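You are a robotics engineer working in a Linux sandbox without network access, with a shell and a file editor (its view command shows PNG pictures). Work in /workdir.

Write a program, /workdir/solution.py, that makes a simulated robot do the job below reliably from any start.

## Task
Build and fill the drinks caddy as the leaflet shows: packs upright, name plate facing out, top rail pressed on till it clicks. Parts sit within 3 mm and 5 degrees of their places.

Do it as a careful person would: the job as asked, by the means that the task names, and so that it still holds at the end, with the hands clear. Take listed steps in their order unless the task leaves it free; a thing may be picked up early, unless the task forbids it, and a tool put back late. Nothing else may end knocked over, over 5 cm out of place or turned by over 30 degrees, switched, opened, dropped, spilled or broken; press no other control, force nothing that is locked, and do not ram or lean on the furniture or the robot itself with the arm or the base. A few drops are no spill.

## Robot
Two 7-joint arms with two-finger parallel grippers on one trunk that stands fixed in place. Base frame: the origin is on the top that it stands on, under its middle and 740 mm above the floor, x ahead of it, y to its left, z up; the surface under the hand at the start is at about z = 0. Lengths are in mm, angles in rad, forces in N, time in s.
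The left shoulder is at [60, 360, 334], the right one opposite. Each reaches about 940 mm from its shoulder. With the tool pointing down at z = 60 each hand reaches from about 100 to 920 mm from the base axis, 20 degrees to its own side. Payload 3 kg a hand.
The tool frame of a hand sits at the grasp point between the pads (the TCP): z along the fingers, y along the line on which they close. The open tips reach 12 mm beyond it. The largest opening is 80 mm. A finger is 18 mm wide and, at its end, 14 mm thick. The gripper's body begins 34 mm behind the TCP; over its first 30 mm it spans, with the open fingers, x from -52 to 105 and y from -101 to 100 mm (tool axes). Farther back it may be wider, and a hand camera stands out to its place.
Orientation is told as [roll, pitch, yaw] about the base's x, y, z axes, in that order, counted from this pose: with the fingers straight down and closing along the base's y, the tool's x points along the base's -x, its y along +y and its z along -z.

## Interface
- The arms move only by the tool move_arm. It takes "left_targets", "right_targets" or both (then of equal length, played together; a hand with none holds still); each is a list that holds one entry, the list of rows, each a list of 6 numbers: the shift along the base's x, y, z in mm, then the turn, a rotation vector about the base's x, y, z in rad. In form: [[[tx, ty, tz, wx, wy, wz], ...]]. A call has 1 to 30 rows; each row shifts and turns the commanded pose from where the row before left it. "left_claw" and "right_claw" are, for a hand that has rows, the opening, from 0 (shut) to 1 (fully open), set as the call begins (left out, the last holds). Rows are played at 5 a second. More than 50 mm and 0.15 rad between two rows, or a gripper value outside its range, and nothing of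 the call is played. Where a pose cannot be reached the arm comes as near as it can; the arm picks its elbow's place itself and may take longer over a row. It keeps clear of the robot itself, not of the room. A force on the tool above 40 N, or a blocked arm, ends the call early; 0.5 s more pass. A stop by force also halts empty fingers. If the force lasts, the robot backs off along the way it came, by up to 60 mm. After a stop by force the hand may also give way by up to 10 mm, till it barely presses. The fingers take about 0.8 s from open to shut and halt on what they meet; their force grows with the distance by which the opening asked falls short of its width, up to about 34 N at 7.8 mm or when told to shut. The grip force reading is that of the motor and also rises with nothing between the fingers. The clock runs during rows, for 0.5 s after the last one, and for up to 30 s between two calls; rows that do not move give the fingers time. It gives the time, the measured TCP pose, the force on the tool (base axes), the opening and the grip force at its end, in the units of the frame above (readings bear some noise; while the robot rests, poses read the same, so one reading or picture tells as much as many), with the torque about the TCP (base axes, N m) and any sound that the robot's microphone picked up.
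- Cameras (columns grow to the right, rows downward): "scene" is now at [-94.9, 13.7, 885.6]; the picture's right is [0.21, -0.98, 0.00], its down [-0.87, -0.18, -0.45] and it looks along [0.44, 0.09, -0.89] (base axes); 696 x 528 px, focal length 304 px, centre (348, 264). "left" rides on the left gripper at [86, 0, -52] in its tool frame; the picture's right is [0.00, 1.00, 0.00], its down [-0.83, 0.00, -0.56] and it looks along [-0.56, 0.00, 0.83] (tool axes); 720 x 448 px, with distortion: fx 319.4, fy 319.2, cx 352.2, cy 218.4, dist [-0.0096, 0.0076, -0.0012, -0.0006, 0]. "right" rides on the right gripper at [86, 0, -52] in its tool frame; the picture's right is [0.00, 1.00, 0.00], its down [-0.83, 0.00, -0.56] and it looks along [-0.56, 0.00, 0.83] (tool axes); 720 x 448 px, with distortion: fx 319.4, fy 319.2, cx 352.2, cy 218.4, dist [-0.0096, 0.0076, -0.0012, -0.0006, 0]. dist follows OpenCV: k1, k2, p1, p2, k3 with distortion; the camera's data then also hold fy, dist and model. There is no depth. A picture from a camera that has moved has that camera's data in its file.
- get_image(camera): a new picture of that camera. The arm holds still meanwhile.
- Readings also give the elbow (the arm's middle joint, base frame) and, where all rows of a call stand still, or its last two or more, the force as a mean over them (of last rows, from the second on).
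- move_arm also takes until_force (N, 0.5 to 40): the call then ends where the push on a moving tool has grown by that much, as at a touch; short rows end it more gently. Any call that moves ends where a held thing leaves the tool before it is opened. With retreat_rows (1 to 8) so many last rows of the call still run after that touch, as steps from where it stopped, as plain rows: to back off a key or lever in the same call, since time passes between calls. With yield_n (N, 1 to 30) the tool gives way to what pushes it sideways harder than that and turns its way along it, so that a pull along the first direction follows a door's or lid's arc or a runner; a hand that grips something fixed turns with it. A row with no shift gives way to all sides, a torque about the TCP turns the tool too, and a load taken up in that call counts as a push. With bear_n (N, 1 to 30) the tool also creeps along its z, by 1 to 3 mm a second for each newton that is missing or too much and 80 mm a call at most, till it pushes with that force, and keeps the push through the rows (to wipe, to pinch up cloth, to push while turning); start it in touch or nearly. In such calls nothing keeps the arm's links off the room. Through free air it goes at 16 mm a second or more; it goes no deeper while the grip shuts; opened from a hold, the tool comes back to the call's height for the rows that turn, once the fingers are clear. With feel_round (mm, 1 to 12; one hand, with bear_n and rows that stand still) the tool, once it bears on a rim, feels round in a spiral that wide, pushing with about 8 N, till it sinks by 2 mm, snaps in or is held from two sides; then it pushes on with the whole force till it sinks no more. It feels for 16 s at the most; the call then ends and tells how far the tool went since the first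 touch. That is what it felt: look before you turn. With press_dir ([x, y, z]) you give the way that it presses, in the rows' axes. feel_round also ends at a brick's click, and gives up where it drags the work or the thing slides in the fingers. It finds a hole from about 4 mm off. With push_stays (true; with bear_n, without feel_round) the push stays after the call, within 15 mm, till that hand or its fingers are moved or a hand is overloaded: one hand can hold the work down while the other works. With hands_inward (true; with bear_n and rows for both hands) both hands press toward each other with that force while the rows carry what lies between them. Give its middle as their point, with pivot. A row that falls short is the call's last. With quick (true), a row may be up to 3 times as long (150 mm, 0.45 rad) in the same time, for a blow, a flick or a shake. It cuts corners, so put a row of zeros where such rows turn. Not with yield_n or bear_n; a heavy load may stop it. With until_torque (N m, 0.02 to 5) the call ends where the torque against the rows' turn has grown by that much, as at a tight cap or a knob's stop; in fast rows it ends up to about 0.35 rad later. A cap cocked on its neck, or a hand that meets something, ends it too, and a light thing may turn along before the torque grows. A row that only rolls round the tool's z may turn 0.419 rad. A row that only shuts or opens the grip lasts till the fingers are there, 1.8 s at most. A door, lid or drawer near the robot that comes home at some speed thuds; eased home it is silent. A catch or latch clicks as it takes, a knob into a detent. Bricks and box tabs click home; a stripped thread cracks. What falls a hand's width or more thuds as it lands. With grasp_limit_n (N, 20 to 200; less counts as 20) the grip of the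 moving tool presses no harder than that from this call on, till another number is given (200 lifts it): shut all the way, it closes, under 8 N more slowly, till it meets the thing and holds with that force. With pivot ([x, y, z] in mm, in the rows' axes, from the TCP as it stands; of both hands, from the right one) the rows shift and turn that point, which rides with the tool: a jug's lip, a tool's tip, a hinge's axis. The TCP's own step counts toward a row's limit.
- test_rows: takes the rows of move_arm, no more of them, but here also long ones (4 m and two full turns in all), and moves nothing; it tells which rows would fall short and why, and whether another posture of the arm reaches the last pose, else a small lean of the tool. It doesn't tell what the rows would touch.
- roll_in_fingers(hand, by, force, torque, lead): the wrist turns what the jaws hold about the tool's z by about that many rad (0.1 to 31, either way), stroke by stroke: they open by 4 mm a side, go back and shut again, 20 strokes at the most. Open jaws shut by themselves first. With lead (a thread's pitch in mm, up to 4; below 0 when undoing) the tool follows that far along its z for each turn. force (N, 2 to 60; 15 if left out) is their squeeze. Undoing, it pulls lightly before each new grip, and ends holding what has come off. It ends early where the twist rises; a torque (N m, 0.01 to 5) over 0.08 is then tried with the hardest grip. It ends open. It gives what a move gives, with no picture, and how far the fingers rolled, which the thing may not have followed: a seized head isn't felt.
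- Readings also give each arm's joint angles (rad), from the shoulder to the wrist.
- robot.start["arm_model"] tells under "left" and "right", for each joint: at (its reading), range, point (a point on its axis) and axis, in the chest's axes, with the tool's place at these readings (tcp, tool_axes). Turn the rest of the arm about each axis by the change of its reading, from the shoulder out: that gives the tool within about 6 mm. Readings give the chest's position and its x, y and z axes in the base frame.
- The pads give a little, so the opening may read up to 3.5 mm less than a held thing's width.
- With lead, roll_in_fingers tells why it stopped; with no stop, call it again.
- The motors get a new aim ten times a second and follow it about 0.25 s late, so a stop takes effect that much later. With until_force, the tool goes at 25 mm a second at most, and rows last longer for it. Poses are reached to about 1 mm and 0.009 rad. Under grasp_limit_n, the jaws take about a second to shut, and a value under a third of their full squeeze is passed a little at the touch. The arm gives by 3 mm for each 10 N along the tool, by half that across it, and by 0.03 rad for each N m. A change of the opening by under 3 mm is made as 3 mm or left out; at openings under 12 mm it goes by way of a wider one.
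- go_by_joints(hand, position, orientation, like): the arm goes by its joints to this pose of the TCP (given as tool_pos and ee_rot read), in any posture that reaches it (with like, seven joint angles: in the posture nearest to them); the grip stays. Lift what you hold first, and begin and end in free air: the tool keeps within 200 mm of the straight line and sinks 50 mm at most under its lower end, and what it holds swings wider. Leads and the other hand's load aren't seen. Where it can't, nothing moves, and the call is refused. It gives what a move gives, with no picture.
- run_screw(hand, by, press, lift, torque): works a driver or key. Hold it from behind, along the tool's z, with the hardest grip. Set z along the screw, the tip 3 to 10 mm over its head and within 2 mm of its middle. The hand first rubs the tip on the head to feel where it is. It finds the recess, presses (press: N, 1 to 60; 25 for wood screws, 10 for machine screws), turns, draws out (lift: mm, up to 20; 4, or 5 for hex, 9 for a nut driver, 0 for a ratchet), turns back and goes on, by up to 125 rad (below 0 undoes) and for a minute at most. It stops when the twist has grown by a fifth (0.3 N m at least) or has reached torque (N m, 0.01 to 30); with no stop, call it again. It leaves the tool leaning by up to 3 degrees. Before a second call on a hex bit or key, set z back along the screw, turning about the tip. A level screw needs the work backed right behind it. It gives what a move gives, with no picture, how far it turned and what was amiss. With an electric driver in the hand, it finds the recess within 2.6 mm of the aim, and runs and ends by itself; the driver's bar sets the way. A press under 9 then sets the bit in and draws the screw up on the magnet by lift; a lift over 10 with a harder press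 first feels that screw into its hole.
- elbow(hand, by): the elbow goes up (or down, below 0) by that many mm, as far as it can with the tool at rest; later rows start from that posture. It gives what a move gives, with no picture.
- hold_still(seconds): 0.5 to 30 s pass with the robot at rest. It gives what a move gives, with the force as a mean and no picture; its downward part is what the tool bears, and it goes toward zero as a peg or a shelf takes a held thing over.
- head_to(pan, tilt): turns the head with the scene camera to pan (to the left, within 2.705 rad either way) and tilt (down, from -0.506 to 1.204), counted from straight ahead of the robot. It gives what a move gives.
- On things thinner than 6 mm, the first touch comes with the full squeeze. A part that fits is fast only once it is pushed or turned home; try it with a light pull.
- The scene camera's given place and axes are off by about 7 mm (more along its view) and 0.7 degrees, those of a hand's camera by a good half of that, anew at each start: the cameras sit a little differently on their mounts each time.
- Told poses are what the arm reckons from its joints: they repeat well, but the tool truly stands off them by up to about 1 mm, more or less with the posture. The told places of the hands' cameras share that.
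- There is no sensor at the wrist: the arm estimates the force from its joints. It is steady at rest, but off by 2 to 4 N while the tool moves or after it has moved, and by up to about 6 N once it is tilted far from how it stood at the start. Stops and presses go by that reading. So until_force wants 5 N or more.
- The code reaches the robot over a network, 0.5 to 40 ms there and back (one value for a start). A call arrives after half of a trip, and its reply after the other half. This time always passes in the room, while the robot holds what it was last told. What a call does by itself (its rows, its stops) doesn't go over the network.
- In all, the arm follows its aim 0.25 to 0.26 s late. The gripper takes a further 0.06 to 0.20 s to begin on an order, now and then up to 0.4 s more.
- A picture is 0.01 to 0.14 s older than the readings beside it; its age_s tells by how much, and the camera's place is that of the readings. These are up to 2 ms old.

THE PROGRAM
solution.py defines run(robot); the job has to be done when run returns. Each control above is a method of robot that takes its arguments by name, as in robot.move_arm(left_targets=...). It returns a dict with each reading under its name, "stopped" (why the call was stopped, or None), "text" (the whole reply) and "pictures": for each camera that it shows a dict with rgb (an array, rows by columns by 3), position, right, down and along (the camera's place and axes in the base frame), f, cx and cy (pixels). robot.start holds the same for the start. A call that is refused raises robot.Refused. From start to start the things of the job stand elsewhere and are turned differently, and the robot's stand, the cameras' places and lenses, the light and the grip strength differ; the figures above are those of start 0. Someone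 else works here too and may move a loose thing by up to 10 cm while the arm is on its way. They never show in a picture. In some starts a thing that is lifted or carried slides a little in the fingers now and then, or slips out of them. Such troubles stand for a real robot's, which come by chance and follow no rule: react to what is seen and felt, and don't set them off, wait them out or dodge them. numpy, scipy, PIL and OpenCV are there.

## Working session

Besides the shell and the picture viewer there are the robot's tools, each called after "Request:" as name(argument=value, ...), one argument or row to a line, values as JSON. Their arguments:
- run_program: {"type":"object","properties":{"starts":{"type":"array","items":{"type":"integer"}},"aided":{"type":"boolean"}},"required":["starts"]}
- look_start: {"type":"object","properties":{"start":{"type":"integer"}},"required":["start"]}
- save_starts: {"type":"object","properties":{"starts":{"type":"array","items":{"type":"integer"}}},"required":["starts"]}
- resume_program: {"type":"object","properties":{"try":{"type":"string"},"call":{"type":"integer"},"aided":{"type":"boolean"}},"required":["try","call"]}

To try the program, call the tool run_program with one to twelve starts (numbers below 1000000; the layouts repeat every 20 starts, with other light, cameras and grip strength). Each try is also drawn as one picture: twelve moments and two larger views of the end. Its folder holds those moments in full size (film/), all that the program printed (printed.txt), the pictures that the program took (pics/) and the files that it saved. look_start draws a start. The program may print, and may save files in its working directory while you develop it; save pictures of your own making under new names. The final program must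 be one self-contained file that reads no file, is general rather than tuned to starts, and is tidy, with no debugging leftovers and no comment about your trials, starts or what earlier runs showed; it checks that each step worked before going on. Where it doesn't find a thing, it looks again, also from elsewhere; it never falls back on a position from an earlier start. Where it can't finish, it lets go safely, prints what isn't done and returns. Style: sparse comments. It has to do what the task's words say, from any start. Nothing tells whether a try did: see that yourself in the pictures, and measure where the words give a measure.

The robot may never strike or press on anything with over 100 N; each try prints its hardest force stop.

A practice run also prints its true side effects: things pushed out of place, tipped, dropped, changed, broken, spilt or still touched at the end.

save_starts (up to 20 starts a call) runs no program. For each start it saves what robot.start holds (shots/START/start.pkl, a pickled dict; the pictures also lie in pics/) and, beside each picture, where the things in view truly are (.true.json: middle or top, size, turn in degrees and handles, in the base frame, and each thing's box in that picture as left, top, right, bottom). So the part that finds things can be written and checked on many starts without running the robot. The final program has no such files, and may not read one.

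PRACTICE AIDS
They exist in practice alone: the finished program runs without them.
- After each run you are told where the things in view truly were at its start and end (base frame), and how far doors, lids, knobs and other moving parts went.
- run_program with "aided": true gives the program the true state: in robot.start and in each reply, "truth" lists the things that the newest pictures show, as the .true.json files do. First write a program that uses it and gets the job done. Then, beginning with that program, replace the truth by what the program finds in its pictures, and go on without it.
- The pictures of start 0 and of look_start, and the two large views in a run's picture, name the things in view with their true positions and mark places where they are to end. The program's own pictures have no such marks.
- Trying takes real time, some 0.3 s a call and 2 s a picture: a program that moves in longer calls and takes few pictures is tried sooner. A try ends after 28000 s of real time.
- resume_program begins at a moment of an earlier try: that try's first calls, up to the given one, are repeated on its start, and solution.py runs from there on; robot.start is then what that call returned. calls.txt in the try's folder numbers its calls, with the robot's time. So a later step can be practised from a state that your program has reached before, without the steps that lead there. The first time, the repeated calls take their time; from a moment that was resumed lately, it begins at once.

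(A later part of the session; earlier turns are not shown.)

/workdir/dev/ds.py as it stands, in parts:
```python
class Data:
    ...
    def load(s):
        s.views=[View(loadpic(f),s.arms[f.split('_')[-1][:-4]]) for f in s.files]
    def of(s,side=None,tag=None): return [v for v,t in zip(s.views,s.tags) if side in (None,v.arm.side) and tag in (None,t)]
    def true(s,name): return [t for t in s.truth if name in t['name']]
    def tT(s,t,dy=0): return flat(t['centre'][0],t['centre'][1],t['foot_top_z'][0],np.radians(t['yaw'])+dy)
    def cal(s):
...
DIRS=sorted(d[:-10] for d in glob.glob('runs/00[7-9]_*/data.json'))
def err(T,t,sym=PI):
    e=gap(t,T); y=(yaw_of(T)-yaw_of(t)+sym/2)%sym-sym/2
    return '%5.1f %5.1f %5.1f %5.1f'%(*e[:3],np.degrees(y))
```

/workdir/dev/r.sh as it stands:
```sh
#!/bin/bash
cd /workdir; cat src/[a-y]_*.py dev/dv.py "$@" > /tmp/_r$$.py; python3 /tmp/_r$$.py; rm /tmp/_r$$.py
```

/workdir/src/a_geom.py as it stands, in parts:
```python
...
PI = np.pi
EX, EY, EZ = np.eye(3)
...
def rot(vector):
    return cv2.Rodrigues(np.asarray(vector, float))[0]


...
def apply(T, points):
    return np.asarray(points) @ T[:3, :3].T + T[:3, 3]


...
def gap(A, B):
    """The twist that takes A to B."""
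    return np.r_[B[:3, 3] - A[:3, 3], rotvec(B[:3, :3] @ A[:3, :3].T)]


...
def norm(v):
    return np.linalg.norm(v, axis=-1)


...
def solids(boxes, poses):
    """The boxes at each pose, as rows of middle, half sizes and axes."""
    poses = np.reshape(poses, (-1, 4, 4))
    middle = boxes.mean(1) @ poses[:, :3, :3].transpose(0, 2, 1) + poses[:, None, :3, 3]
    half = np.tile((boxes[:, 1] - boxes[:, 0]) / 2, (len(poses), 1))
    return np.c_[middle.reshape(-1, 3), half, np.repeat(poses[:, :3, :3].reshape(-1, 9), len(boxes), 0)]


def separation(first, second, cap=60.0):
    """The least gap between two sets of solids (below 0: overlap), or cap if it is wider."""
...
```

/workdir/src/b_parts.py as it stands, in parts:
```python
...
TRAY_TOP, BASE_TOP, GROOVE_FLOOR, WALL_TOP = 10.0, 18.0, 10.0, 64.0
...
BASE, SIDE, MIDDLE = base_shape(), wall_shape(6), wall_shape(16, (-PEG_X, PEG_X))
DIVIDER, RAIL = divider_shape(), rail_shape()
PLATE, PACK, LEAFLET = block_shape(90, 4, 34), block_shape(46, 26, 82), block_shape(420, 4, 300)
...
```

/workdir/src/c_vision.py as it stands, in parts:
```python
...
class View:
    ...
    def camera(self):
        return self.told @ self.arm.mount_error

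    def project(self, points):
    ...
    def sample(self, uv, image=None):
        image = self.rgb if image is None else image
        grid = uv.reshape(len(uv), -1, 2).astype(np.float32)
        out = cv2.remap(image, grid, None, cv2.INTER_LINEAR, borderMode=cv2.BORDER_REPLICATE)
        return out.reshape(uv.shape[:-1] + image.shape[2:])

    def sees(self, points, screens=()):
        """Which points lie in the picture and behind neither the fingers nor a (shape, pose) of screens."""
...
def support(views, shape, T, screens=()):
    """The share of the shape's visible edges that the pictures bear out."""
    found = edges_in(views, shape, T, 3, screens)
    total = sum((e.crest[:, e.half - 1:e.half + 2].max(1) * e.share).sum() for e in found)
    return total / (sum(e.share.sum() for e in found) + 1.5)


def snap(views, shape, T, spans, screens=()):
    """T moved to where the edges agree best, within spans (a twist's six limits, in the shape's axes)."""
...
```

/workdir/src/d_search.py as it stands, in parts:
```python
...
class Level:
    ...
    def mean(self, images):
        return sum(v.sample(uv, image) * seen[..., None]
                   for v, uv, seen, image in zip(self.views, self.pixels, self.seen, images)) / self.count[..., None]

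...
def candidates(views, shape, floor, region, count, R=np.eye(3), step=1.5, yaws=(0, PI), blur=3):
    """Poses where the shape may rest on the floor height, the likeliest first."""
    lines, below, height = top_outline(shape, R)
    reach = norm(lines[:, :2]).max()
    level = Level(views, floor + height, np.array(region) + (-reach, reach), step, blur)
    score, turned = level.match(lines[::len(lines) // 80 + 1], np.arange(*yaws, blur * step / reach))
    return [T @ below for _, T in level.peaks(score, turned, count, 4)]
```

View /workdir/v/m.png

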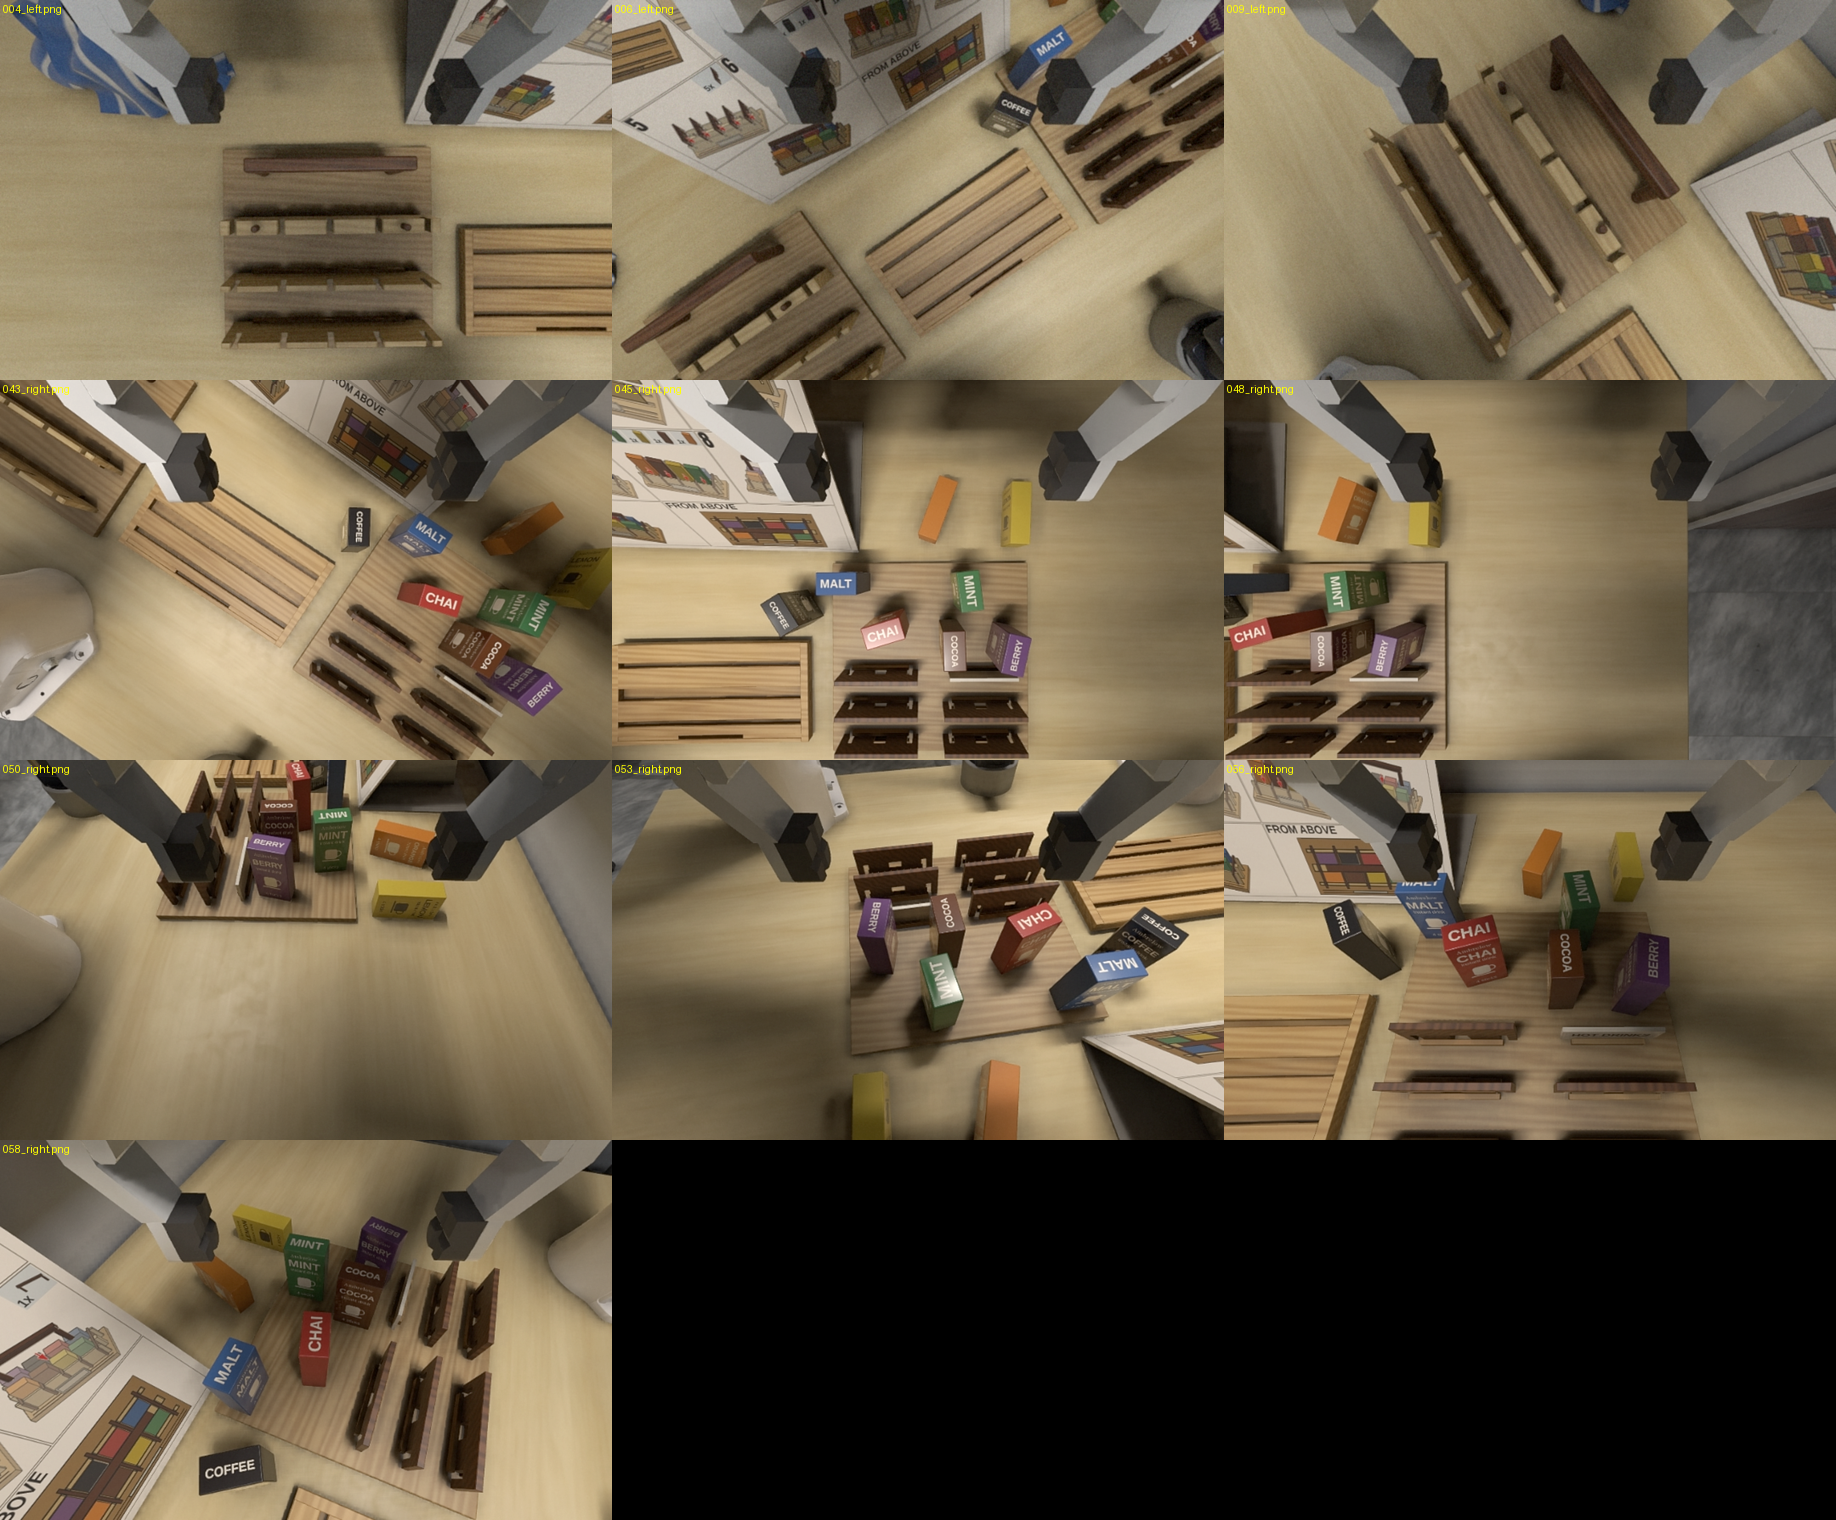

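```bash
cd /workdir && cat > dev/t3.py <<'EOF'
def settle(views, shape, T, spans=(4,3,1.5,0,0,.04), screens=()):
    T = snap(views, shape, T, spans, screens)
    T = fit(views, shape, T, RESTING, screens)
    return support(views, shape, T, screens), T
for d in DIRS:
    D=Data(d).cal()
    for name,shape,side,region,n in (('long side',SIDE,'left',((150,520),(300,620)),2),('thick',MIDDLE,'left',((150,520),(300,620)),1),('rail',RAIL,'left',((150,520),(300,620)),1),('divider',DIVIDER,'right',((150,480),(-400,50)),5),('plate',PLATE,'right',((150,480),(-400,50)),1)):
        views=D.of(side,'survey'); t0=time.time()
        C=candidates(views,shape,TRAY_TOP,region,n+5,step=1.5); t1=time.time()
        out=[]
        for T in C:
            s,T=settle(views,shape,T)
            tr=[D.tT(t,PI/2 if name=='divider' else 0) for t in D.true(name)]
            t=min(tr,key=lambda t:norm(gap(t,T)[:3])) if tr else np.eye(4)
            out.append('%.2f[%s]'%(s,' '.join(err(T,t).split())))
        print(d[-3:],name[:5],'%.1f %.1f'%(t1-t0,time.time()-t1),' '.join(out))
EOF
dev/r.sh dev/ds.py dev/t3.py
```

```text
101 long  0.7 0.4 0.83[0.1 0.1 -0.2 -0.2] 0.82[0.0 0.3 -0.6 -0.2] 0.65[0.9 -55.6 -0.2 -0.2] 0.61[75.4 0.9 -0.3 -0.1] 0.61[65.1 1.0 -0.3 -0.2] 0.56[1.7 -111.8 0.1 -0.3] 0.65[0.9 -55.8 -0.2 -0.3]
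101 thick 0.7 0.3 0.82[0.3 -0.0 -0.5 -0.2] 0.61[1.2 -55.8 -0.3 -0.1] 0.64[-0.5 55.9 -0.3 -0.1] 0.61[0.5 -7.9 -0.5 -0.2] 0.62[0.3 8.0 -0.6 -0.2] 0.47[2.1 -111.5 -0.2 -0.0]
101 rail 0.4 0.4 0.73[437.2 505.3 10.5 -89.2] 0.52[437.1 491.3 11.4 -88.8] 0.54[368.4 513.1 10.1 -89.4] 0.54[368.4 496.7 8.2 -89.3] 0.48[437.0 527.7 10.5 -89.3] 0.43[437.5 481.3 10.6 -88.9]
101 divid 0.4 0.7 0.89[-1.3 1.8 1.2 -0.2] 0.89[-1.7 1.9 1.0 -0.2] 0.84[-1.3 1.4 1.0 0.0] 0.77[-1.9 1.7 0.8 -0.1] 0.78[-1.3 1.6 1.2 -0.2] 0.53[-1.8 26.1 0.2 -0.3] 0.58[-1.8 17.4 0.4 -0.3] 0.58[-1.7 30.3 0.4 -0.2] 0.62[-1.8 -6.3 0.4 -0.0] 0.55[-1.7 -14.0 0.8 -0.3]
101 plate 0.2 0.3 0.74[-1.7 1.3 0.8 -0.1] 0.65[-1.7 12.1 0.6 -0.2] 0.46[-100.4 134.4 1.0 2.4] 0.64[-1.8 -8.3 0.6 0.1] 0.44[-100.0 154.2 1.6 0.3] 0.45[-103.1 145.8 -0.2 1.3]
102 long  0.5 0.3 0.84[-0.1 -0.3 -0.6 -0.1] 0.86[-0.1 -0.3 -0.6 -0.1] 0.60[75.0 3.8 -0.2 -0.2] 0.67[2.9 -56.1 0.1 -0.2] 0.61[64.9 3.4 -1.0 -0.2] 0.66[-3.0 56.0 -0.9 -0.1] 0.63[-2.8 55.7 -0.3 -0.1]
102 thick 0.6 0.3 0.82[-0.1 -0.7 -0.2 -0.1] 0.68[2.8 -56.3 -1.0 -0.1] 0.62[-2.9 55.0 -0.1 -0.1] 0.61[0.4 -9.4 0.3 -0.1] 0.59[-0.6 8.8 0.5 -0.1] 0.55[-59.2 -2.8 -0.2 -0.1]
102 rail 0.3 0.4 0.73[435.7 403.3 10.6 -86.9] 0.43[366.1 396.6 10.0 -87.3] 0.49[436.3 394.6 10.5 -86.8] 0.64[306.2 421.8 9.4 -87.1] 0.42[365.3 409.7 10.3 -87.1] 0.46[251.0 418.7 9.8 -87.4]
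102 divid 0.3 0.7 0.79[-1.2 -0.4 0.8 0.6] 0.83[-1.0 -0.2 1.1 0.7] 0.72[-1.4 -0.1 1.0 0.5] 0.69[-1.3 -0.8 0.8 0.8] 0.71[-0.8 -0.6 1.3 0.8] 0.49[-11.0 171.4 -2.0 84.5] 0.57[-0.8 -7.5 1.2 0.7] 0.53[-0.9 15.9 1.2 0.6] 0.49[4.7 -2.1 1.0 1.0] 0.50[47.4 26.4 -1.3 1.3]
102 plate 0.2 0.2 0.72[-0.4 -0.1 1.8 0.5] 0.57[-0.3 16.0 2.0 0.0] 0.45[-101.9 5.1 0.9 1.6] 0.49[-102.6 -6.7 0.1 1.6] 0.45[-103.8 5.1 -0.1 1.5] 0.56[-1.0 25.4 1.3 1.5]
103 long  0.5 0.3 0.81[-0.0 0.3 -0.1 -0.1] 0.82[0.0 0.8 0.0 -0.1] 0.61[4.7 -55.5 -0.1 -0.1] 0.58[81.0 6.5 -0.1 -0.1] 0.59[64.8 5.9 -0.2 -0.1] 0.66[4.7 -55.0 -0.0 -0.1] 0.46[85.7 -49.2 -0.7 -0.3]
103 thick 0.6 0.3 0.80[-0.1 -1.0 -0.3 -0.1] 0.60[4.7 -56.5 -0.1 -0.1] 0.61[-4.9 55.0 -0.1 -0.1] 0.59[0.6 -8.7 -0.9 -0.1] 0.55[-59.0 -6.5 0.1 -0.0] 0.55[-59.2 -4.1 0.1 -0.0]
103 rail 0.2 0.3 0.77[428.9 506.4 10.0 -85.1] 0.46[359.3 509.5 9.9 -85.3] 0.43[363.4 457.6 9.8 -85.6] 0.60[299.3 510.9 10.2 -85.0] 0.64[301.2 489.7 10.2 -84.9] 0.44[361.0 490.1 10.2 -85.3]
103 divid 0.2 0.5 0.87[-0.2 -0.3 -0.7 -0.2] 0.83[-0.0 -0.3 -0.8 -0.1] 0.79[0.6 -0.7 -0.1 0.1] 0.77[0.2 -0.2 0.0 -0.2] 0.77[0.4 -0.4 -0.3 0.0] 0.67[0.4 5.8 -0.5 0.1] 0.57[-0.5 27.4 -1.8 -0.2] 0.77[0.4 -0.3 -0.1 0.1] 0.58[-0.5 -16.2 -1.6 -0.2] 0.64[-0.0 7.7 -0.6 -0.1]
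103 plate 0.2 0.3 0.77[0.1 -0.9 -0.1 -0.0] 0.56[-97.0 147.4 2.3 0.2] 0.55[-97.4 141.2 2.0 0.2] 0.63[-0.0 -11.1 -0.2 0.1] 0.62[0.1 13.4 -0.3 -0.3] 0.60[-97.2 134.0 2.1 0.2]
104 long  0.6 0.4 0.85[0.7 0.5 -0.3 -0.2] 0.83[0.7 0.5 -0.0 -0.2] 0.61[76.1 -0.3 -0.1 -0.1] 0.60[65.8 -0.1 0.0 -0.2] 0.68[0.6 -55.4 -0.3 -0.2] 0.67[0.6 -8.6 -0.0 -0.2] 0.71[0.9 56.2 -0.1 -0.2]
104 thick 0.7 0.4 0.82[0.9 -0.3 0.1 -0.2] 0.62[0.8 -55.8 -0.1 -0.2] 0.63[1.1 55.8 -0.1 -0.1] 0.60[0.9 -8.8 0.6 -0.2] 0.62[1.0 8.1 -0.7 -0.1] 0.51[-123.1 0.5 -0.1 -0.2]
104 rail 0.3 0.4 0.77[444.1 485.1 10.6 89.7] 0.56[374.3 478.2 8.2 89.7] 0.56[374.4 497.5 8.0 89.7] 0.55[444.2 480.3 10.4 89.9] 0.54[313.2 493.4 9.8 89.7] 0.52[374.6 502.7 9.8 89.8]
104 divid 0.3 0.6 0.81[-2.5 -0.6 0.2 0.3] 0.77[-2.3 -0.0 1.3 0.4] 0.83[-1.6 -0.3 0.6 0.0] 0.76[-2.3 -0.3 0.9 0.3] 0.74[-1.7 -0.1 0.9 0.2] 0.52[-2.1 28.2 0.8 0.4] 0.58[-1.8 -8.4 0.9 0.2] 0.56[-2.2 16.1 0.7 0.5] 0.50[-1.6 15.9 0.5 -0.1] 0.59[-1.9 -15.1 2.0 0.5]
104 plate 0.2 0.2 0.76[-1.5 0.0 1.6 0.2] 0.70[-1.3 -4.4 2.0 0.2] 0.43[-102.4 133.3 1.8 1.4] 0.45[-105.2 143.6 -0.2 1.2] 0.56[-1.6 25.9 1.1 0.8] 0.55[-33.8 10.3 2.9 1.0]
105 long  0.6 0.4 0.80[0.1 1.2 -0.1 -0.5] 0.85[-1.0 0.9 -0.2 -0.4] 0.56[75.3 5.5 -0.8 -0.4] 0.60[65.0 4.9 -1.0 -0.4] 0.67[3.6 -54.7 -0.2 -0.5] 0.62[-3.4 56.8 -0.3 -0.4] 0.65[-4.5 56.7 -0.0 -0.4]
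105 thick 0.7 0.4 0.78[0.2 0.2 -0.9 -0.5] 0.65[3.7 -55.6 -0.8 -0.4] 0.59[-3.3 55.8 0.0 -0.4] 0.60[0.8 -7.5 -1.1 -0.4] 0.61[-0.2 8.3 -0.7 -0.4] 0.54[-58.7 -1.7 0.5 -0.3]
105 rail 0.3 0.4 0.73[432.2 396.6 10.1 -86.8] 0.52[363.7 389.0 9.9 -86.5] 0.60[302.8 413.1 12.1 -86.5] 0.54[364.1 382.7 9.7 -86.6] 0.52[362.8 402.0 10.2 -86.4] 0.57[302.3 421.2 11.9 -86.5]
105 divid 0.3 0.8 0.77[-1.2 0.4 -0.0 -0.8] 0.76[-1.0 1.6 -0.0 -0.5] 0.65[-0.8 -0.1 0.7 -0.8] 0.74[-1.1 0.6 0.3 -0.6] 0.67[-0.7 0.9 0.5 -0.8] 0.53[-2.3 -14.9 -0.3 -0.2] 0.54[-0.7 9.7 -0.4 0.1] 0.53[-2.4 -21.2 0.0 -0.4] 0.53[-0.4 12.6 -0.2 -0.4] 0.49[-2.3 -11.4 -0.6 -0.7]
105 plate 0.2 0.4 0.65[-1.4 -0.0 0.2 -0.5] 0.48[-100.8 13.1 1.3 -0.8] 0.55[-0.3 14.3 -0.6 -0.8] 0.49[-89.0 154.3 -0.5 -1.0] 0.50[-101.2 -0.4 0.9 3.7] 0.45[-102.6 21.8 0.3 -0.6]
113 long  0.5 0.3 0.82[-0.0 0.3 -0.1 0.6] 0.80[-0.8 0.3 -0.0 0.6] 0.59[75.0 -5.6 0.1 0.6] 0.51[78.2 -5.8 -0.1 2.2] 0.48[8.1 -266.3 -1.0 -79.1] 0.46[18.8 -265.2 -0.9 -79.1] 0.60[-4.3 -55.6 -0.1 0.6]
113 thick 0.7 0.3 0.76[-0.1 0.7 0.4 0.6] 0.56[-4.5 -55.0 0.7 0.5] 0.60[4.3 56.6 0.5 0.5] 0.57[-0.6 -6.8 -0.2 0.5] 0.55[0.6 8.9 -0.3 0.6] 0.52[-58.8 5.7 -0.2 0.5]
113 rail 0.3 0.4 0.74[433.4 481.8 11.3 85.6] 0.54[364.6 479.8 8.1 85.8] 0.52[432.2 471.7 12.3 85.6] 0.16[435.4 297.6 11.3 -9.6] 0.55[366.1 496.9 9.7 85.6] 0.54[306.9 498.2 11.3 85.5]
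113 divid 0.3 0.8 0.76[-0.8 -2.2 -0.0 0.2] 0.77[-1.8 -2.2 0.0 0.5] 0.75[-1.4 -1.5 1.2 0.4] 0.74[-1.5 -1.9 0.8 0.4] 0.69[-0.6 -1.9 0.4 0.3] 0.58[-1.3 -10.0 0.5 0.3] 0.52[-1.9 13.8 0.0 0.5] 0.50[-1.2 20.0 0.9 0.4] 0.63[-1.0 -9.4 1.9 0.5] 0.54[-0.1 -10.6 0.9 0.1]
113 plate 0.3 0.4 0.71[-0.3 -1.8 1.0 0.3] 0.59[0.0 14.6 1.2 0.1] 0.65[-0.0 -6.7 1.3 0.4] 0.45[-102.7 7.0 0.9 -0.5] 0.57[-0.4 26.5 1.2 0.7] 0.49[-103.7 -3.7 0.0 -0.0]
```

```bash
cd /workdir && cat > dev/t4.py <<'EOF'
RESTS=(np.eye(3), rot(EZ*PI/2)@rot(EX*PI/2), rot(EY*PI/2))
def settle(views, shape, T, spans=(4,3,1.5,0,0,.04), screens=()):
    T = snap(views, shape, T, spans, screens)
    T = fit(views, shape, T, RESTING, screens)
    return support(views, shape, T, screens), T
def faces(views,T,screens=()):
    g=np.linspace(-.85,.85,8); out=[]
    for axis in range(3):
        for s in (-1,1):
            u=np.stack(np.meshgrid(g,g),-1).reshape(-1,2); p=np.insert(u,axis,s,1)*(23,13,41)+(0,0,41)
            P=apply(T,p); n=T[:3,axis]*s
            for v in views:
                ray=v.camera[:3,3]-P.mean(0); f=ray@n/norm(ray)
                if f>.25:
                    ok=v.sees(P,screens)
                    if ok.sum()>20: out.append(np.r_[np.median(v.sample(v.project(P[ok])),0),f*ok.mean(),n[2]])
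    return np.array(out)
for d in DIRS:
    D=Data(d).cal(); views=D.of('right','survey'); t0=time.time(); found=[]
    for floor in (0,10):
        for k,R in enumerate(RESTS):
            for rank,T in enumerate(candidates(views,PACK,floor,((200,600),(-500,130)),12,R)):
                T=fit(views,PACK,T,RESTING,spreads=(3,2,1.3,1)); found.append((support(views,PACK,T),T,floor,k,rank))
    found.sort(key=lambda f:-f[0]); keep=[]
    for f in found:
        if all(separation(solids(PACK.boxes,f[1]),solids(PACK.boxes,g[1]))>-3 for g in keep): keep.append(f)
    print(d,'%.1f s'%(time.time()-t0))
    for s,T,floor,k,rank in keep[:11]:
        c=apply(T,(0,0,41)); t=min(D.true('pack'),key=lambda t:norm(c-t['centre'])); F=faces(views,T)
        ch=np.log((F[:,[0,2]]+4)/(F[:,1:2]+4))
        print('  %.2f floor %d rest %d rank %d'%(s,floor,k,rank),np.round(c),t['name'][:6] if norm(c-t['centre'])<30 else '-', np.round(c-t['centre'],1) if norm(c-t['centre'])<30 else '','chroma',np.round(np.median(ch,0),2),np.round(np.median(np.abs(ch-np.median(ch,0)),0),2),np.round(np.median(F[:,:3],0)))
EOF
dev/r.sh dev/ds.py dev/t4.py
```

```text
runs/007_start101 4.1 s
  0.84 floor 10 rest 0 rank 4 [445. -16.  51.] -  chroma [0.01 0.05] [0.06 0.2 ] [43. 52. 68.]
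  0.83 floor 0 rest 2 rank 0 [ 542. -134.   23.] orange [-0.8  0.6  0.4] chroma [ 0.57 -1.01] [0.02 0.15] [94. 53. 19.]
  0.83 floor 10 rest 0 rank 0 [388. -69.  52.] -  chroma [ 0.85 -0.31] [0.11 0.14] [99. 37. 27.]
  0.82 floor 0 rest 2 rank 1 [ 535. -243.   23.] lemon  [-1.8  0.4  0. ] chroma [ 0.21 -1.09] [0.02 0.11] [77. 65. 22.]
  0.81 floor 10 rest 0 rank 1 [ 362. -220.   51.] berry  [-1.9  1.5  0.3] chroma [0.39 0.2 ] [0.06 0.23] [55. 37. 35.]
  0.80 floor 0 rest 0 rank 0 [408.  54.  41.] coffee [-0.9  1.2  0.2] chroma [ 0.11 -0.06] [0.06 0.07] [43. 40. 31.]
  0.79 floor 10 rest 0 rank 2 [ 435. -168.   51.] mint d [-1.7  1.1  0.3] chroma [-0.36 -0.58] [0.11 0.13] [42. 50. 26.]
  0.78 floor 10 rest 0 rank 3 [ 367. -150.   52.] cocoa  [-1.6  1.   0.5] chroma [ 0.46 -0.52] [0.1  0.16] [42. 25. 19.]
  0.52 floor 10 rest 2 rank 7 [260. -53.  33.] -  chroma [ 0.42 -0.61] [0.11 0.18] [39. 24. 11.]
  0.51 floor 10 rest 2 rank 3 [ 260. -182.   33.] -  chroma [ 0.28 -0.38] [0.07 0.12] [62. 43. 29.]
  0.47 floor 10 rest 1 rank 3 [518.  76.  23.] -  chroma [ 0.23 -0.34] [0.05 0.09] [109.  82.  53.]
runs/007_start102 5.1 s
  0.79 floor 0 rest 0 rank 0 [410. -50.  41.] orange [-2.   1.  -0.1] chroma [ 0.46 -0.8 ] [0.04 0.19] [112.  70.  26.]
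  0.77 floor 10 rest 0 rank 2 [ 356. -206.   51.] -  chroma [ 0.9  -0.37] [0.17 0.15] [45. 23. 12.]
  0.77 floor 10 rest 0 rank 0 [ 447. -133.   51.] -  chroma [-0.33  0.32] [0.1  0.09] [31. 36. 46.]
  0.74 floor 10 rest 0 rank 3 [ 376. -115.   51.] mint d [-2.   0.9  0.1] chroma [-0.3  -0.59] [0.13 0.1 ] [39. 54. 28.]
  0.73 floor 10 rest 0 rank 4 [ 445. -330.   51.] lemon  [-0.5  1.   0.3] chroma [ 0.13 -1.22] [0.02 0.07] [64. 55. 15.]
  0.72 floor 10 rest 0 rank 5 [ 444. -258.   51.] coffee [-0.9  0.6  0.2] chroma [ 0.1  -0.31] [0.08 0.21] [17. 14. 11.]
  0.69 floor 10 rest 0 rank 1 [ 379. -331.   51.] berry  [-0.2  1.   0.2] chroma [0.38 0.1 ] [0.07 0.19] [36. 24. 26.]
  0.69 floor 10 rest 0 rank 6 [ 378. -259.   51.] cocoa  [-1.3  1.   0.1] chroma [ 0.5 -0.5] [0.09 0.13] [35. 16.  7.]
  0.50 floor 0 rest 2 rank 5 [ 227. -145.   24.] -  chroma [ 0.38 -0.68] [0.08 0.05] [30. 21.  8.]
  0.50 floor 0 rest 0 rank 1 [411. -76.  41.] orange [ -1.1 -24.8  -0.1] chroma [ 0.22 -0.44] [0.1  0.13] [69. 56. 29.]
  0.47 floor 10 rest 2 rank 9 [ 259. -157.   34.] -  chroma [ 0.24 -0.36] [0.11 0.08] [45. 39. 28.]
runs/007_start103 5.0 s
  0.80 floor 0 rest 1 rank 0 [ 450. -326.   12.] lemon  [ 0.2 -1.7 -0.5] chroma [ 0.15 -1.13] [0.02 0.1 ] [87. 75. 23.]
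  0.79 floor 10 rest 0 rank 2 [473. -87.  51.] -  chroma [ 0.8  -0.32] [0.14 0.07] [78. 36. 24.]
  0.77 floor 10 rest 0 rank 1 [367. -33.  51.] mint d [ 0.6 -0.4 -0.3] chroma [-0.13 -0.51] [0.16 0.04] [57. 59. 36.]
  0.77 floor 10 rest 0 rank 0 [ 433. -153.   51.] coffee [ 0.5 -0.8 -0.4] chroma [ 0.06 -0.14] [0.08 0.1 ] [29. 27. 20.]
  0.77 floor 0 rest 0 rank 0 [412.  50.  41.] orange [ 0.9 -0.8 -0.4] chroma [ 0.48 -0.88] [0.02 0.22] [172. 119.  40.]
  0.74 floor 10 rest 0 rank 4 [447. -18.  51.] -  chroma [0.03 0.13] [0.2  0.24] [49. 62. 80.]
  0.73 floor 10 rest 0 rank 3 [ 380. -233.   51.] berry  [ 0.5 -0.5 -0.3] chroma [0.35 0.16] [0.04 0.23] [57. 43. 40.]
  0.69 floor 10 rest 0 rank 5 [ 380. -162.   51.] cocoa  [ 0.4 -1.  -0.3] chroma [ 0.39 -0.46] [0.1 0.1] [52. 32. 18.]
  0.51 floor 10 rest 2 rank 5 [262. -67.  33.] -  chroma [ 0.21 -0.32] [0.06 0.1 ] [83. 68. 47.]
  0.49 floor 10 rest 2 rank 6 [ 262. -193.   33.] -  chroma [ 0.26 -0.36] [0.08 0.03] [56. 39. 27.]
  0.48 floor 10 rest 2 rank 1 [309. -68.  33.] -  chroma [ 0.18 -0.33] [0.05 0.07] [103.  88.  65.]
runs/007_start104 4.9 s
  0.81 floor 10 rest 0 rank 2 [459. -76.  51.] orange [-2.5  1.3  0.5] chroma [ 0.48 -0.92] [0.04 0.14] [77. 46. 16.]
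  0.77 floor 10 rest 0 rank 0 [ 435. -236.   51.] lemon  [-1.7  1.1  0.4] chroma [ 0.18 -1.12] [0.04 0.06] [76. 61. 15.]
  0.76 floor 10 rest 0 rank 4 [ 378. -232.   51.] berry  [-1.5  0.7  0.3] chroma [0.37 0.24] [0.06 0.24] [48. 30. 34.]
  0.76 floor 10 rest 0 rank 3 [444. -16.  51.] -  chroma [-0.08  0.12] [0.3  0.31] [56. 58. 70.]
  0.75 floor 10 rest 0 rank 5 [378. -88.  52.] -  chroma [ 0.75 -0.26] [0.14 0.14] [85. 35. 26.]
  0.74 floor 10 rest 0 rank 1 [ 425. -145.   51.] coffee [-2.2  0.8  0.3] chroma [ 0.12 -0.09] [0.07 0.1 ] [33. 26. 13.]
  0.71 floor 10 rest 0 rank 7 [378. -16.  51.] mint d [-2.4  0.7  0.2] chroma [-0.13 -0.44] [0.38 0.07] [66. 89. 56.]
  0.71 floor 10 rest 0 rank 6 [ 363. -158.   51.] cocoa  [-2.   0.4  0.3] chroma [ 0.39 -0.41] [0.11 0.16] [55. 35. 22.]
  0.47 floor 10 rest 1 rank 10 [518.  69.  22.] -  chroma [ 0.18 -0.2 ] [0.07 0.17] [98. 84. 61.]
  0.46 floor 0 rest 1 rank 8 [257. -57.  13.] -  chroma [ 0.33 -0.38] [0.11 0.16] [39. 28. 20.]
  0.46 floor 0 rest 1 rank 1 [ 258. -197.   13.] -  chroma [ 0.23 -0.42] [0.08 0.12] [43. 36. 27.]
runs/007_start105 4.6 s
  0.78 floor 0 rest 1 rank 0 [ 518. -388.   13.] lemon  [-1.4 -0.9  0.1] chroma [ 0.22 -1.17] [0.04 0.04] [100.  80.  24.]
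  0.77 floor 0 rest 0 rank 0 [432. -47.  41.] -  chroma [-0.13  0.24] [0.11 0.13] [52. 56. 76.]
  0.67 floor 0 rest 1 rank 1 [ 529. -171.   14.] orange [-0.  -1.6 -0.7] chroma [ 0.53 -0.87] [0.04 0.11] [106.  63.  24.]
  0.66 floor 10 rest 0 rank 3 [ 364. -304.   51.] cocoa  [-1.4 -0.3  0.1] chroma [ 0.56 -0.49] [0.08 0.07] [42. 24. 12.]
  0.66 floor 10 rest 0 rank 0 [ 365. -128.   51.] mint d [-0.3 -0.4  0.1] chroma [-0.09 -0.48] [0.21 0.11] [63. 58. 35.]
  0.65 floor 10 rest 0 rank 2 [ 353. -368.   51.] berry  [-1.2  0.8 -0. ] chroma [0.48 0.12] [0.06 0.25] [51. 32. 37.]
  0.65 floor 10 rest 0 rank 1 [ 376. -201.   51.] -  chroma [ 0.91 -0.25] [0.15 0.18] [53. 20. 12.]
  0.58 floor 10 rest 0 rank 4 [ 418. -170.   51.] coffee [ 0.9 -0.9  0.1] chroma [ 0.17 -0.12] [0.11 0.12] [26. 22. 15.]
  0.51 floor 0 rest 2 rank 4 [ 230. -153.   23.] -  chroma [ 0.41 -0.56] [0.1 0.1] [37. 24. 12.]
  0.51 floor 10 rest 2 rank 7 [514. -13.  33.] -  chroma [ 0.31 -0.28] [0.07 0.11] [73. 55. 44.]
  0.43 floor 10 rest 2 rank 9 [ 306. -168.   33.] -  chroma [ 0.24 -0.35] [0.03 0.13] [92. 72. 51.]
runs/007_start113 4.0 s
  0.77 floor 10 rest 0 rank 4 [444. -17.  51.] -  chroma [-0.24  0.19] [0.16 0.23] [35. 44. 48.]
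  0.76 floor 10 rest 0 rank 5 [406.  10.  51.] mint d [-1.5 -0.4  0.1] chroma [-0.2 -0.5] [0.12 0.04] [54. 89. 53.]
  0.75 floor 10 rest 0 rank 2 [ 445. -233.   51.] lemon  [-0.7 -0.2  0.2] chroma [ 0.2  -1.16] [0.04 0.07] [70. 55. 16.]
  0.74 floor 0 rest 0 rank 0 [459.  52.  41.] -  chroma [ 0.73 -0.19] [0.29 0.09] [89. 51. 41.]
  0.70 floor 10 rest 0 rank 3 [374. -68.  51.] coffee [-1.2 -0.6  0.4] chroma [ 0.18 -0.24] [0.1  0.19] [40. 31. 23.]
  0.70 floor 10 rest 0 rank 0 [ 390. -248.   51.] berry  [-0.4 -0.7  0.1] chroma [0.42 0.26] [0.05 0.26] [43. 26. 28.]
  0.69 floor 10 rest 0 rank 1 [ 379. -142.   51.] cocoa  [-1.1 -0.7  0.4] chroma [ 0.44 -0.5 ] [0.1  0.13] [48. 29. 15.]
  0.55 floor 10 rest 1 rank 1 [270.  72.  23.] orange [-1.1 -1.9  1.4] chroma [ 0.5  -0.59] [0.07 0.23] [113.  77.  46.]
  0.52 floor 0 rest 0 rank 2 [485.  54.  42.] -  chroma [ 0.15 -0.21] [0.05 0.05] [72. 50. 41.]
  0.51 floor 10 rest 1 rank 6 [518.  96.  22.] -  chroma [ 0.37 -0.27] [0.23 0.09] [90. 62. 49.]
  0.47 floor 10 rest 2 rank 4 [ 237. -185.   33.] -  chroma [ 0.38 -0.54] [0.08 0.11] [35. 22. 11.]
```

```bash
cd /workdir && cat dev/mot1.py; cut -c1-150 runs/006_start0/printed.txt | head -70; python3 -c "
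import pickle;s=pickle.load(open('shots/0/start.pkl','rb'));print(s['arm_model']['left']['range']); print([k for k in s])"
```

```text
def yt(yaw,tilt=0,roll=0):
    # tilt>0: camera looks more straight down
    return Rot.from_euler('xyz',[roll,tilt,yaw]).as_matrix()@R0
class B2(B):
    def __init__(s,robot):
        B.__init__(s,robot); s.y={'left':(0,0,0),'right':(0,0,0)}
    def mv(s,h,p,yaw,tilt=0,roll=0,claw=None,**kw):
        p0,Ra=s.pose(h); a=np.array(s.y[h],float); b=np.array([yaw,tilt,roll],float); p=np.array(p,float)
        n=int(max(1,np.ceil(np.linalg.norm(p-p0)/45),np.ceil(np.abs(b-a).sum()/0.13)))
        rows=[]; Rp=Ra
        for i in range(1,n+1):
            Rn=yt(*(a+(b-a)*i/n)); rows.append(list((p-p0)/n)+list(Rot.from_matrix(Rn@Rp.T).as_rotvec())); Rp=Rn
        while rows:
            k={h+'_targets':[rows[:30]]}; rows=rows[30:]
            if claw is not None: k[h+'_claw']=claw
            s.last=s.r.move_arm(**k,**kw)
        s.y[h]=tuple(b)
        pp,RR=s.pose(h)
        print(h,p,b,'err',np.round(pp-p,1),np.round(Rot.from_matrix(RR@yt(*b).T).as_rotvec(),3),s.last['stopped'],s.last[h+'_force'],s.last[h+'_joint angles'],'t',s.last['time_s'])
        extra=[l for l in s.last['text'].split('\n') if not l.startswith(('left_','right_','chest','head','time_s','left joints','right joints'))]
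        if extra: print('    ',extra)
        return s.last
left [480. 420. 300.] [0. 0. 0.] err [-0.2 -0.4 -0.2] [-0.003 -0.003  0.002] None [1.4, -0.1, 0.8] [-0.017, -0.339, -0.12, 2.517, -0.044, 0.958, -0.10
right [350. -50. 250.] [0. 0. 0.] err [-1.1  0.3  0.2] [ 0.    -0.002  0.   ] None [1.2, -0.5, -0.5] [0.476, -0.271, 0.347, 2.581, 0.122, 0.819, 0.728
right [294. 150. 120.] [0.8 0.  0. ] err [ 1.5 -0.8 -1. ] [-0.003 -0.    -0.002] None [0.8, -1.9, 0.3] [0.675, 0.412, 0.454, 2.173, -0.307, 0.62, 0.55
[[-2.86234, 2.86234], [-1.72788, 1.72788], [-2.86234, 2.86234], [0.10472, 3.03687], [-2.86234, 2.86234], [-0.57596, 3.12414], [-3.64774, 2.07694]]
['stopped', 'text', 'time_s', 'left_tool_pos', 'left_ee_rot', 'left_force', 'left_torque', 'left_width', 'left_finger_force', 'left_joint angles', 'left_elbow', 'right_tool_pos', 'right_ee_rot', 'right_force', 'right_torque', 'right_width', 'right_finger_force', 'right_joint angles', 'right_elbow', 'chest position', 'chest axes', 'head pan, tilt', 'pictures', 'arm_model']
```

```bash
cd /workdir && for r in 004 005; do echo $r; tail -32 runs/${r}_start0/solution.py | cut -c1-220; cut -c1-130 runs/${r}_start0/printed.txt | tail -45; done
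```

```text
004
    b.mv('left',[440,480,130],-pi,-0.4); b.pic('left')
    b.mv('left',[400,480,200],-pi,0.3); b.pic('left')
    b.mv('left',[400,480,200],0,0)
    b.mv('left',[400,420,200],pi/2,0); b.pic('left')
    b.mv('left',[400,400,150],pi/2,0); b.pic('left')
    b.mv('left',[420,420,250],0,0)
    # fine positioning
    for i in range(5): b.mv('left',[420,420,250],0,0)
    for d in (0.3,0.6,0.9,1.2,0.9,0.6): b.mv('left',[420,420+d,250],0,0)
    for d in (0.003,0.006,0.009,0.006,0.003): b.mv('left',[420,420,250],d,0)
    b.mv('left',[480,420,250],0,0)
    # base with the right hand
    b.mv('right',[350,-50,250],0,0)
    for yaw in (-0.8,0,0.8,1.57,2.4,3.14,4.0):
        b.mv('right',[294,150,150],yaw,0); b.pic('right')
    b.mv('right',[294,150,100],3.14,0); b.pic('right')
    b.mv('right',[294,171,200],3.14,0.5); b.pic('right')
    b.mv('right',[294,100,100],1.57,0); b.pic('right')
    b.mv('right',[294,100,160],1.57,0.5); b.pic('right')
    b.mv('right',[330,-120,220],3.14,0); b.pic('right')
    b.mv('right',[330,-195,150],3.14,-0.3); b.pic('right')
    b.mv('right',[350,-50,260],1.57,0)
    # look at the left gripper
    b.mv('right',[380,-50,260],1.57,-0.9)
    b.mv('left',[380,230,330],0,0); b.pic('right')
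    b.mv('left',[380,230,330],pi/2,0); b.pic('right')
    b.mv('left',[380,230,330],-pi/2,0); b.pic('right')
    b.mv('left',[380,230,330],-pi/2,0,claw=0); b.mv('left',[380,230,330],-pi/2,0,claw=0); b.pic('right'); b.pic('left')
    b.mv('left',[380,230,330],-pi,0); b.pic('right')
    r=robot.head_to(pan=0.2,tilt=0.5); print(r['text'],r.keys()); b.pic('scene')
    r=robot.test_rows(left_targets=[[[-150,230,-270,0,0,0]]]); print(r)
    r=robot.test_rows(right_targets=[[[0,230,0,0,0,0]]]); print(r)
left [480. 420. 250.] [0. 0. 0.] err [ 0.3 -0.1 -0.7] [ 0.002  0.009 -0.   ] None [0.5, -0.7, 1.5] [-0.08, -0.25, -0.061, 2.576, -
right [350. -50. 250.] [0. 0. 0.] err [-0.8  0.2  0. ] [ 0.    -0.002  0.   ] None [1.2, -1.6, -0.3] [0.476, -0.271, 0.347, 2.581,
right [294. 150. 150.] [-0.8  0.   0. ] err [ 0.4 -0.3 -0.1] [ 0.002  0.005 -0.003] None [0.5, -0.8, -0.3] [0.766, 0.328, 0.372, 2
right [294. 150. 150.] [0. 0. 0.] err [ 0.  -0.7 -0.4] [ 0.002 -0.007  0.003] None [-1.6, -0.6, -0.2] [0.654, 0.342, 0.485, 2.18, 
right [294. 150. 150.] [0.8 0.  0. ] err [-0.1 -0.1  0. ] [0.001 0.005 0.003] None [-0.8, -0.3, 0.4] [0.527, 0.374, 0.614, 2.169, 
right [294. 150. 150.] [1.57 0.   0.  ] err [-0.1  0.1  0.4] [ 0.002 -0.006 -0.003] None [0.4, 0.7, -0.2] [0.387, 0.417, 0.759, 2.
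right [294. 150. 150.] [2.4 0.  0. ] err [ 0.2  0.5 -0.6] [ 0.    -0.003  0.   ] None [-0.6, -0.9, 1.3] [0.258, 0.487, 0.894, 2.15
right [294. 150. 150.] [3.14 0.   0.  ] err [ 0.  -0.5  0.2] [-0.    -0.004  0.001] None [0.0, 0.6, 1.9] [0.15, 0.562, 1.014, 2.14
right [294. 150. 150.] [4. 0. 0.] err [0. 0. 0.] [-0.002 -0.002  0.002] None [-0.5, -0.3, 1.1] [0.044, 0.688, 1.143, 2.122, -0.84,
right [294. 150. 100.] [3.14 0.   0.  ] err [-0.6  0.2  0.4] [-0.005  0.001 -0.007] None [-0.1, -0.7, 0.6] [0.241, 0.656, 0.897, 2
right [294. 171. 200.] [3.14 0.5  0.  ] err [ 0.5 -0.2  0.9] [0.004 0.004 0.   ] None [-0.3, -0.4, 0.4] [0.435, 0.347, 0.848, 2.14
right [294. 100. 100.] [1.57 0.   0.  ] err [ 0.6  0.7 -0.6] [-0.002 -0.003  0.006] None [0.1, -0.3, 0.7] [0.347, 0.433, 0.707, 2.
right [294. 100. 160.] [1.57 0.5  0.  ] err [-0.1 -0.8 -0.1] [ 0.006  0.004 -0.005] None [0.1, -0.5, -1.0] [0.527, 0.499, 0.696, 1
right [ 330. -120.  220.] [3.14 0.   0.  ] err [0.2 0.6 0.7] [ 0.011 -0.005  0.003] None [-1.3, -1.6, -0.3] [0.471, -0.412, 0.279,
right [ 330. -195.  150.] [ 3.14 -0.3   0.  ] err [ 0.4 -0.4 -0.4] [-0.007  0.     0.   ] None [-0.2, 0.7, -1.0] [0.405, -0.195, 0
right [350. -50. 260.] [1.57 0.   0.  ] err [-0.4 -0.3  0.6] [ 0.002 -0.002 -0.004] None [-0.8, -1.6, -1.5] [0.271, -0.319, 0.55, 
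right [380. -50. 260.] [ 1.57 -0.9   0.  ] err [-0.2  0.5 -0.2] [ 0.002 -0.006  0.007] None [-1.0, 0.3, 0.1] [0.59, -0.29, 0.035, 
left [380. 230. 330.] [0. 0. 0.] err [-1.1  0.7  1. ] [-0.002 -0.007  0.001] None [1.4, -0.2, 0.8] [0.148, -0.665, 0.22, 2.683, 0.
left [380. 230. 330.] [1.57079633 0.         0.        ] err [ 0.8 -0.7 -1.2] [-0.002 -0.     0.001] None [-0.2, 0.5, 0.4] [-0.199
left [380. 230. 330.] [-1.57079633  0.          0.        ] err [ 1.  -0.8 -0.8] [ 0.005  0.003 -0.007] None [0.5, 0.2, 0.2] [0.47
left [380. 230. 330.] [-1.57079633  0.          0.        ] err [ 0.2 -0.5 -0.2] [ 0.    -0.005  0.002] None [0.6, -1.4, 1.4] [0.4
left [380. 230. 330.] [-1.57079633  0.          0.        ] err [-0.1  0.7 -0.2] [-0.003  0.005  0.002] None [0.5, -0.2, 1.6] [0.4
left [380. 230. 330.] [-3.14159265  0.          0.        ] err [ 0.  -0.5 -0.3] [-0.006 -0.002  0.002] None [-0.5, -0.1, 0.7] [0.
time_s: 92.8
left_tool_pos: [379.8, 229.6, 330.1]
left_ee_rot: [0.006, 0.002, -3.136]
left_force: [0.0, -0.5, 1.0]
left_torque: [-0.13, 0.02, 0.15]
left_width: 0.0
left_finger_force: 26.1
left_joint angles: [0.808, -0.693, -0.389, 2.674, -0.267, 1.133, -2.519]
left_elbow: [-16.0, 485.1, 626.0]
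right_tool_pos: [379.8, -49.6, 259.9]
right_ee_rot: [-0.007, -0.901, 1.581]
right_force: [-0.7, 0.5, 0.0]
right_torque: [-0.24, -0.1, 0.11]
right_width: 80.1
right_finger_force: 0.0
right_joint angles: [0.59, -0.291, 0.035, 2.71, 1.471, 0.703, -2.155]
right_elbow: [48.9, -363.9, 660.1]
chest position: [0.0, -0.1, 334.1]
chest axes: [[1.0, 0.0, 0.0], [0.0, 1.0, 0.0], [0.0, 0.0, 1.0]]
head pan, tilt: [0.201, 0.501] dict_keys(['stopped', 'text', 'time_s', 'left_tool_pos', 'left_ee_rot', 'left_force', 'left_torque'
{'stopped': None, 'text': "left hand would fall short: row 1 (row 1: the arm would meet the robot's body; short by 211.0 mm and 0.
{'stopped': None, 'text': 'every row is in reach', 'every row is in reach': '', 'pictures': {}}
005
        extra=[l for l in s.last['text'].split('\n') if not l.startswith(('left_','right_','chest','head','time_s','left joints','right joints'))]
        if extra: print('    ',extra)
        return s.last
import json
def run(robot):
    b=B2(robot); pi=np.pi; log=[]
    b.mv('left',[480,420,300],0)
    b.mv('right',[350,-50,250],0,0)
    b.mv('right',[294,150,120],0.8,0)
    def snap(tag):
        r=b.pic('right'); p=r['pictures']['right']
        log.append(dict(tag=tag,cum=cum.tolist(),pos=b.last['right_tool_pos'],rot=b.last['right_ee_rot'],q=b.last['right_joint angles'],f=b.last['right_force'],t=b.last['time_s']))
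    cum=np.zeros(6)
    def rel(*rows):
        nonlocal cum
        b.last=robot.move_arm(right_targets=[[list(map(float,r)) for r in rows]]); cum=cum+np.sum(rows,0)
    snap('arrive'); snap('again')
    b.last=robot.hold_still(seconds=1); snap('hold')
    b.last=robot.hold_still(seconds=2); snap('hold')
    rel([0]*6); snap('zero')
    for i in range(5): rel([0,0,0,0,0,.003]); snap('yaw+')
    for i in range(5): rel([0,0,0,0,0,-.003]); snap('yaw-')
    for i in range(4): rel([0,.4,0,0,0,0]); snap('y+')
    for i in range(4): rel([0,-.4,0,0,0,0]); snap('y-')
    for i in range(3): rel([0,0,-4,0,0,0]); snap('z-')
    for i in range(3): rel([0,0,4,0,0,0]); snap('z+')
    for i in range(2):
        rel([0,0,0,0,0,.1],[0,0,0,0,0,-.1]); snap('from+')
        rel([0,0,0,0,0,-.1],[0,0,0,0,0,.1]); snap('from-')
        rel([20,0,0,0,0,0],[-20,0,0,0,0,0]); snap('fromx+')
        rel([0,20,0,0,0,0],[0,-20,0,0,0,0]); snap('fromy+')
    json.dump(log,open('log.json','w'))
left [480. 420. 300.] [0. 0. 0.] err [ 0.9 -0.9 -0.5] [0.    0.    0.003] None [0.6, 0.0, 0.0] [-0.017, -0.333, -0.117, 2.513, -0.
right [350. -50. 250.] [0. 0. 0.] err [-0.8  0.4  0.7] [ 0.    -0.002  0.   ] None [-0.5, -1.6, -1.3] [0.476, -0.271, 0.347, 2.58,
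right [294. 150. 120.] [0.8 0.  0. ] err [ 0.5 -0.2 -0.2] [-0.003 -0.003 -0.002] None [1.2, -0.1, 0.0] [0.679, 0.41, 0.452, 2.173,
```

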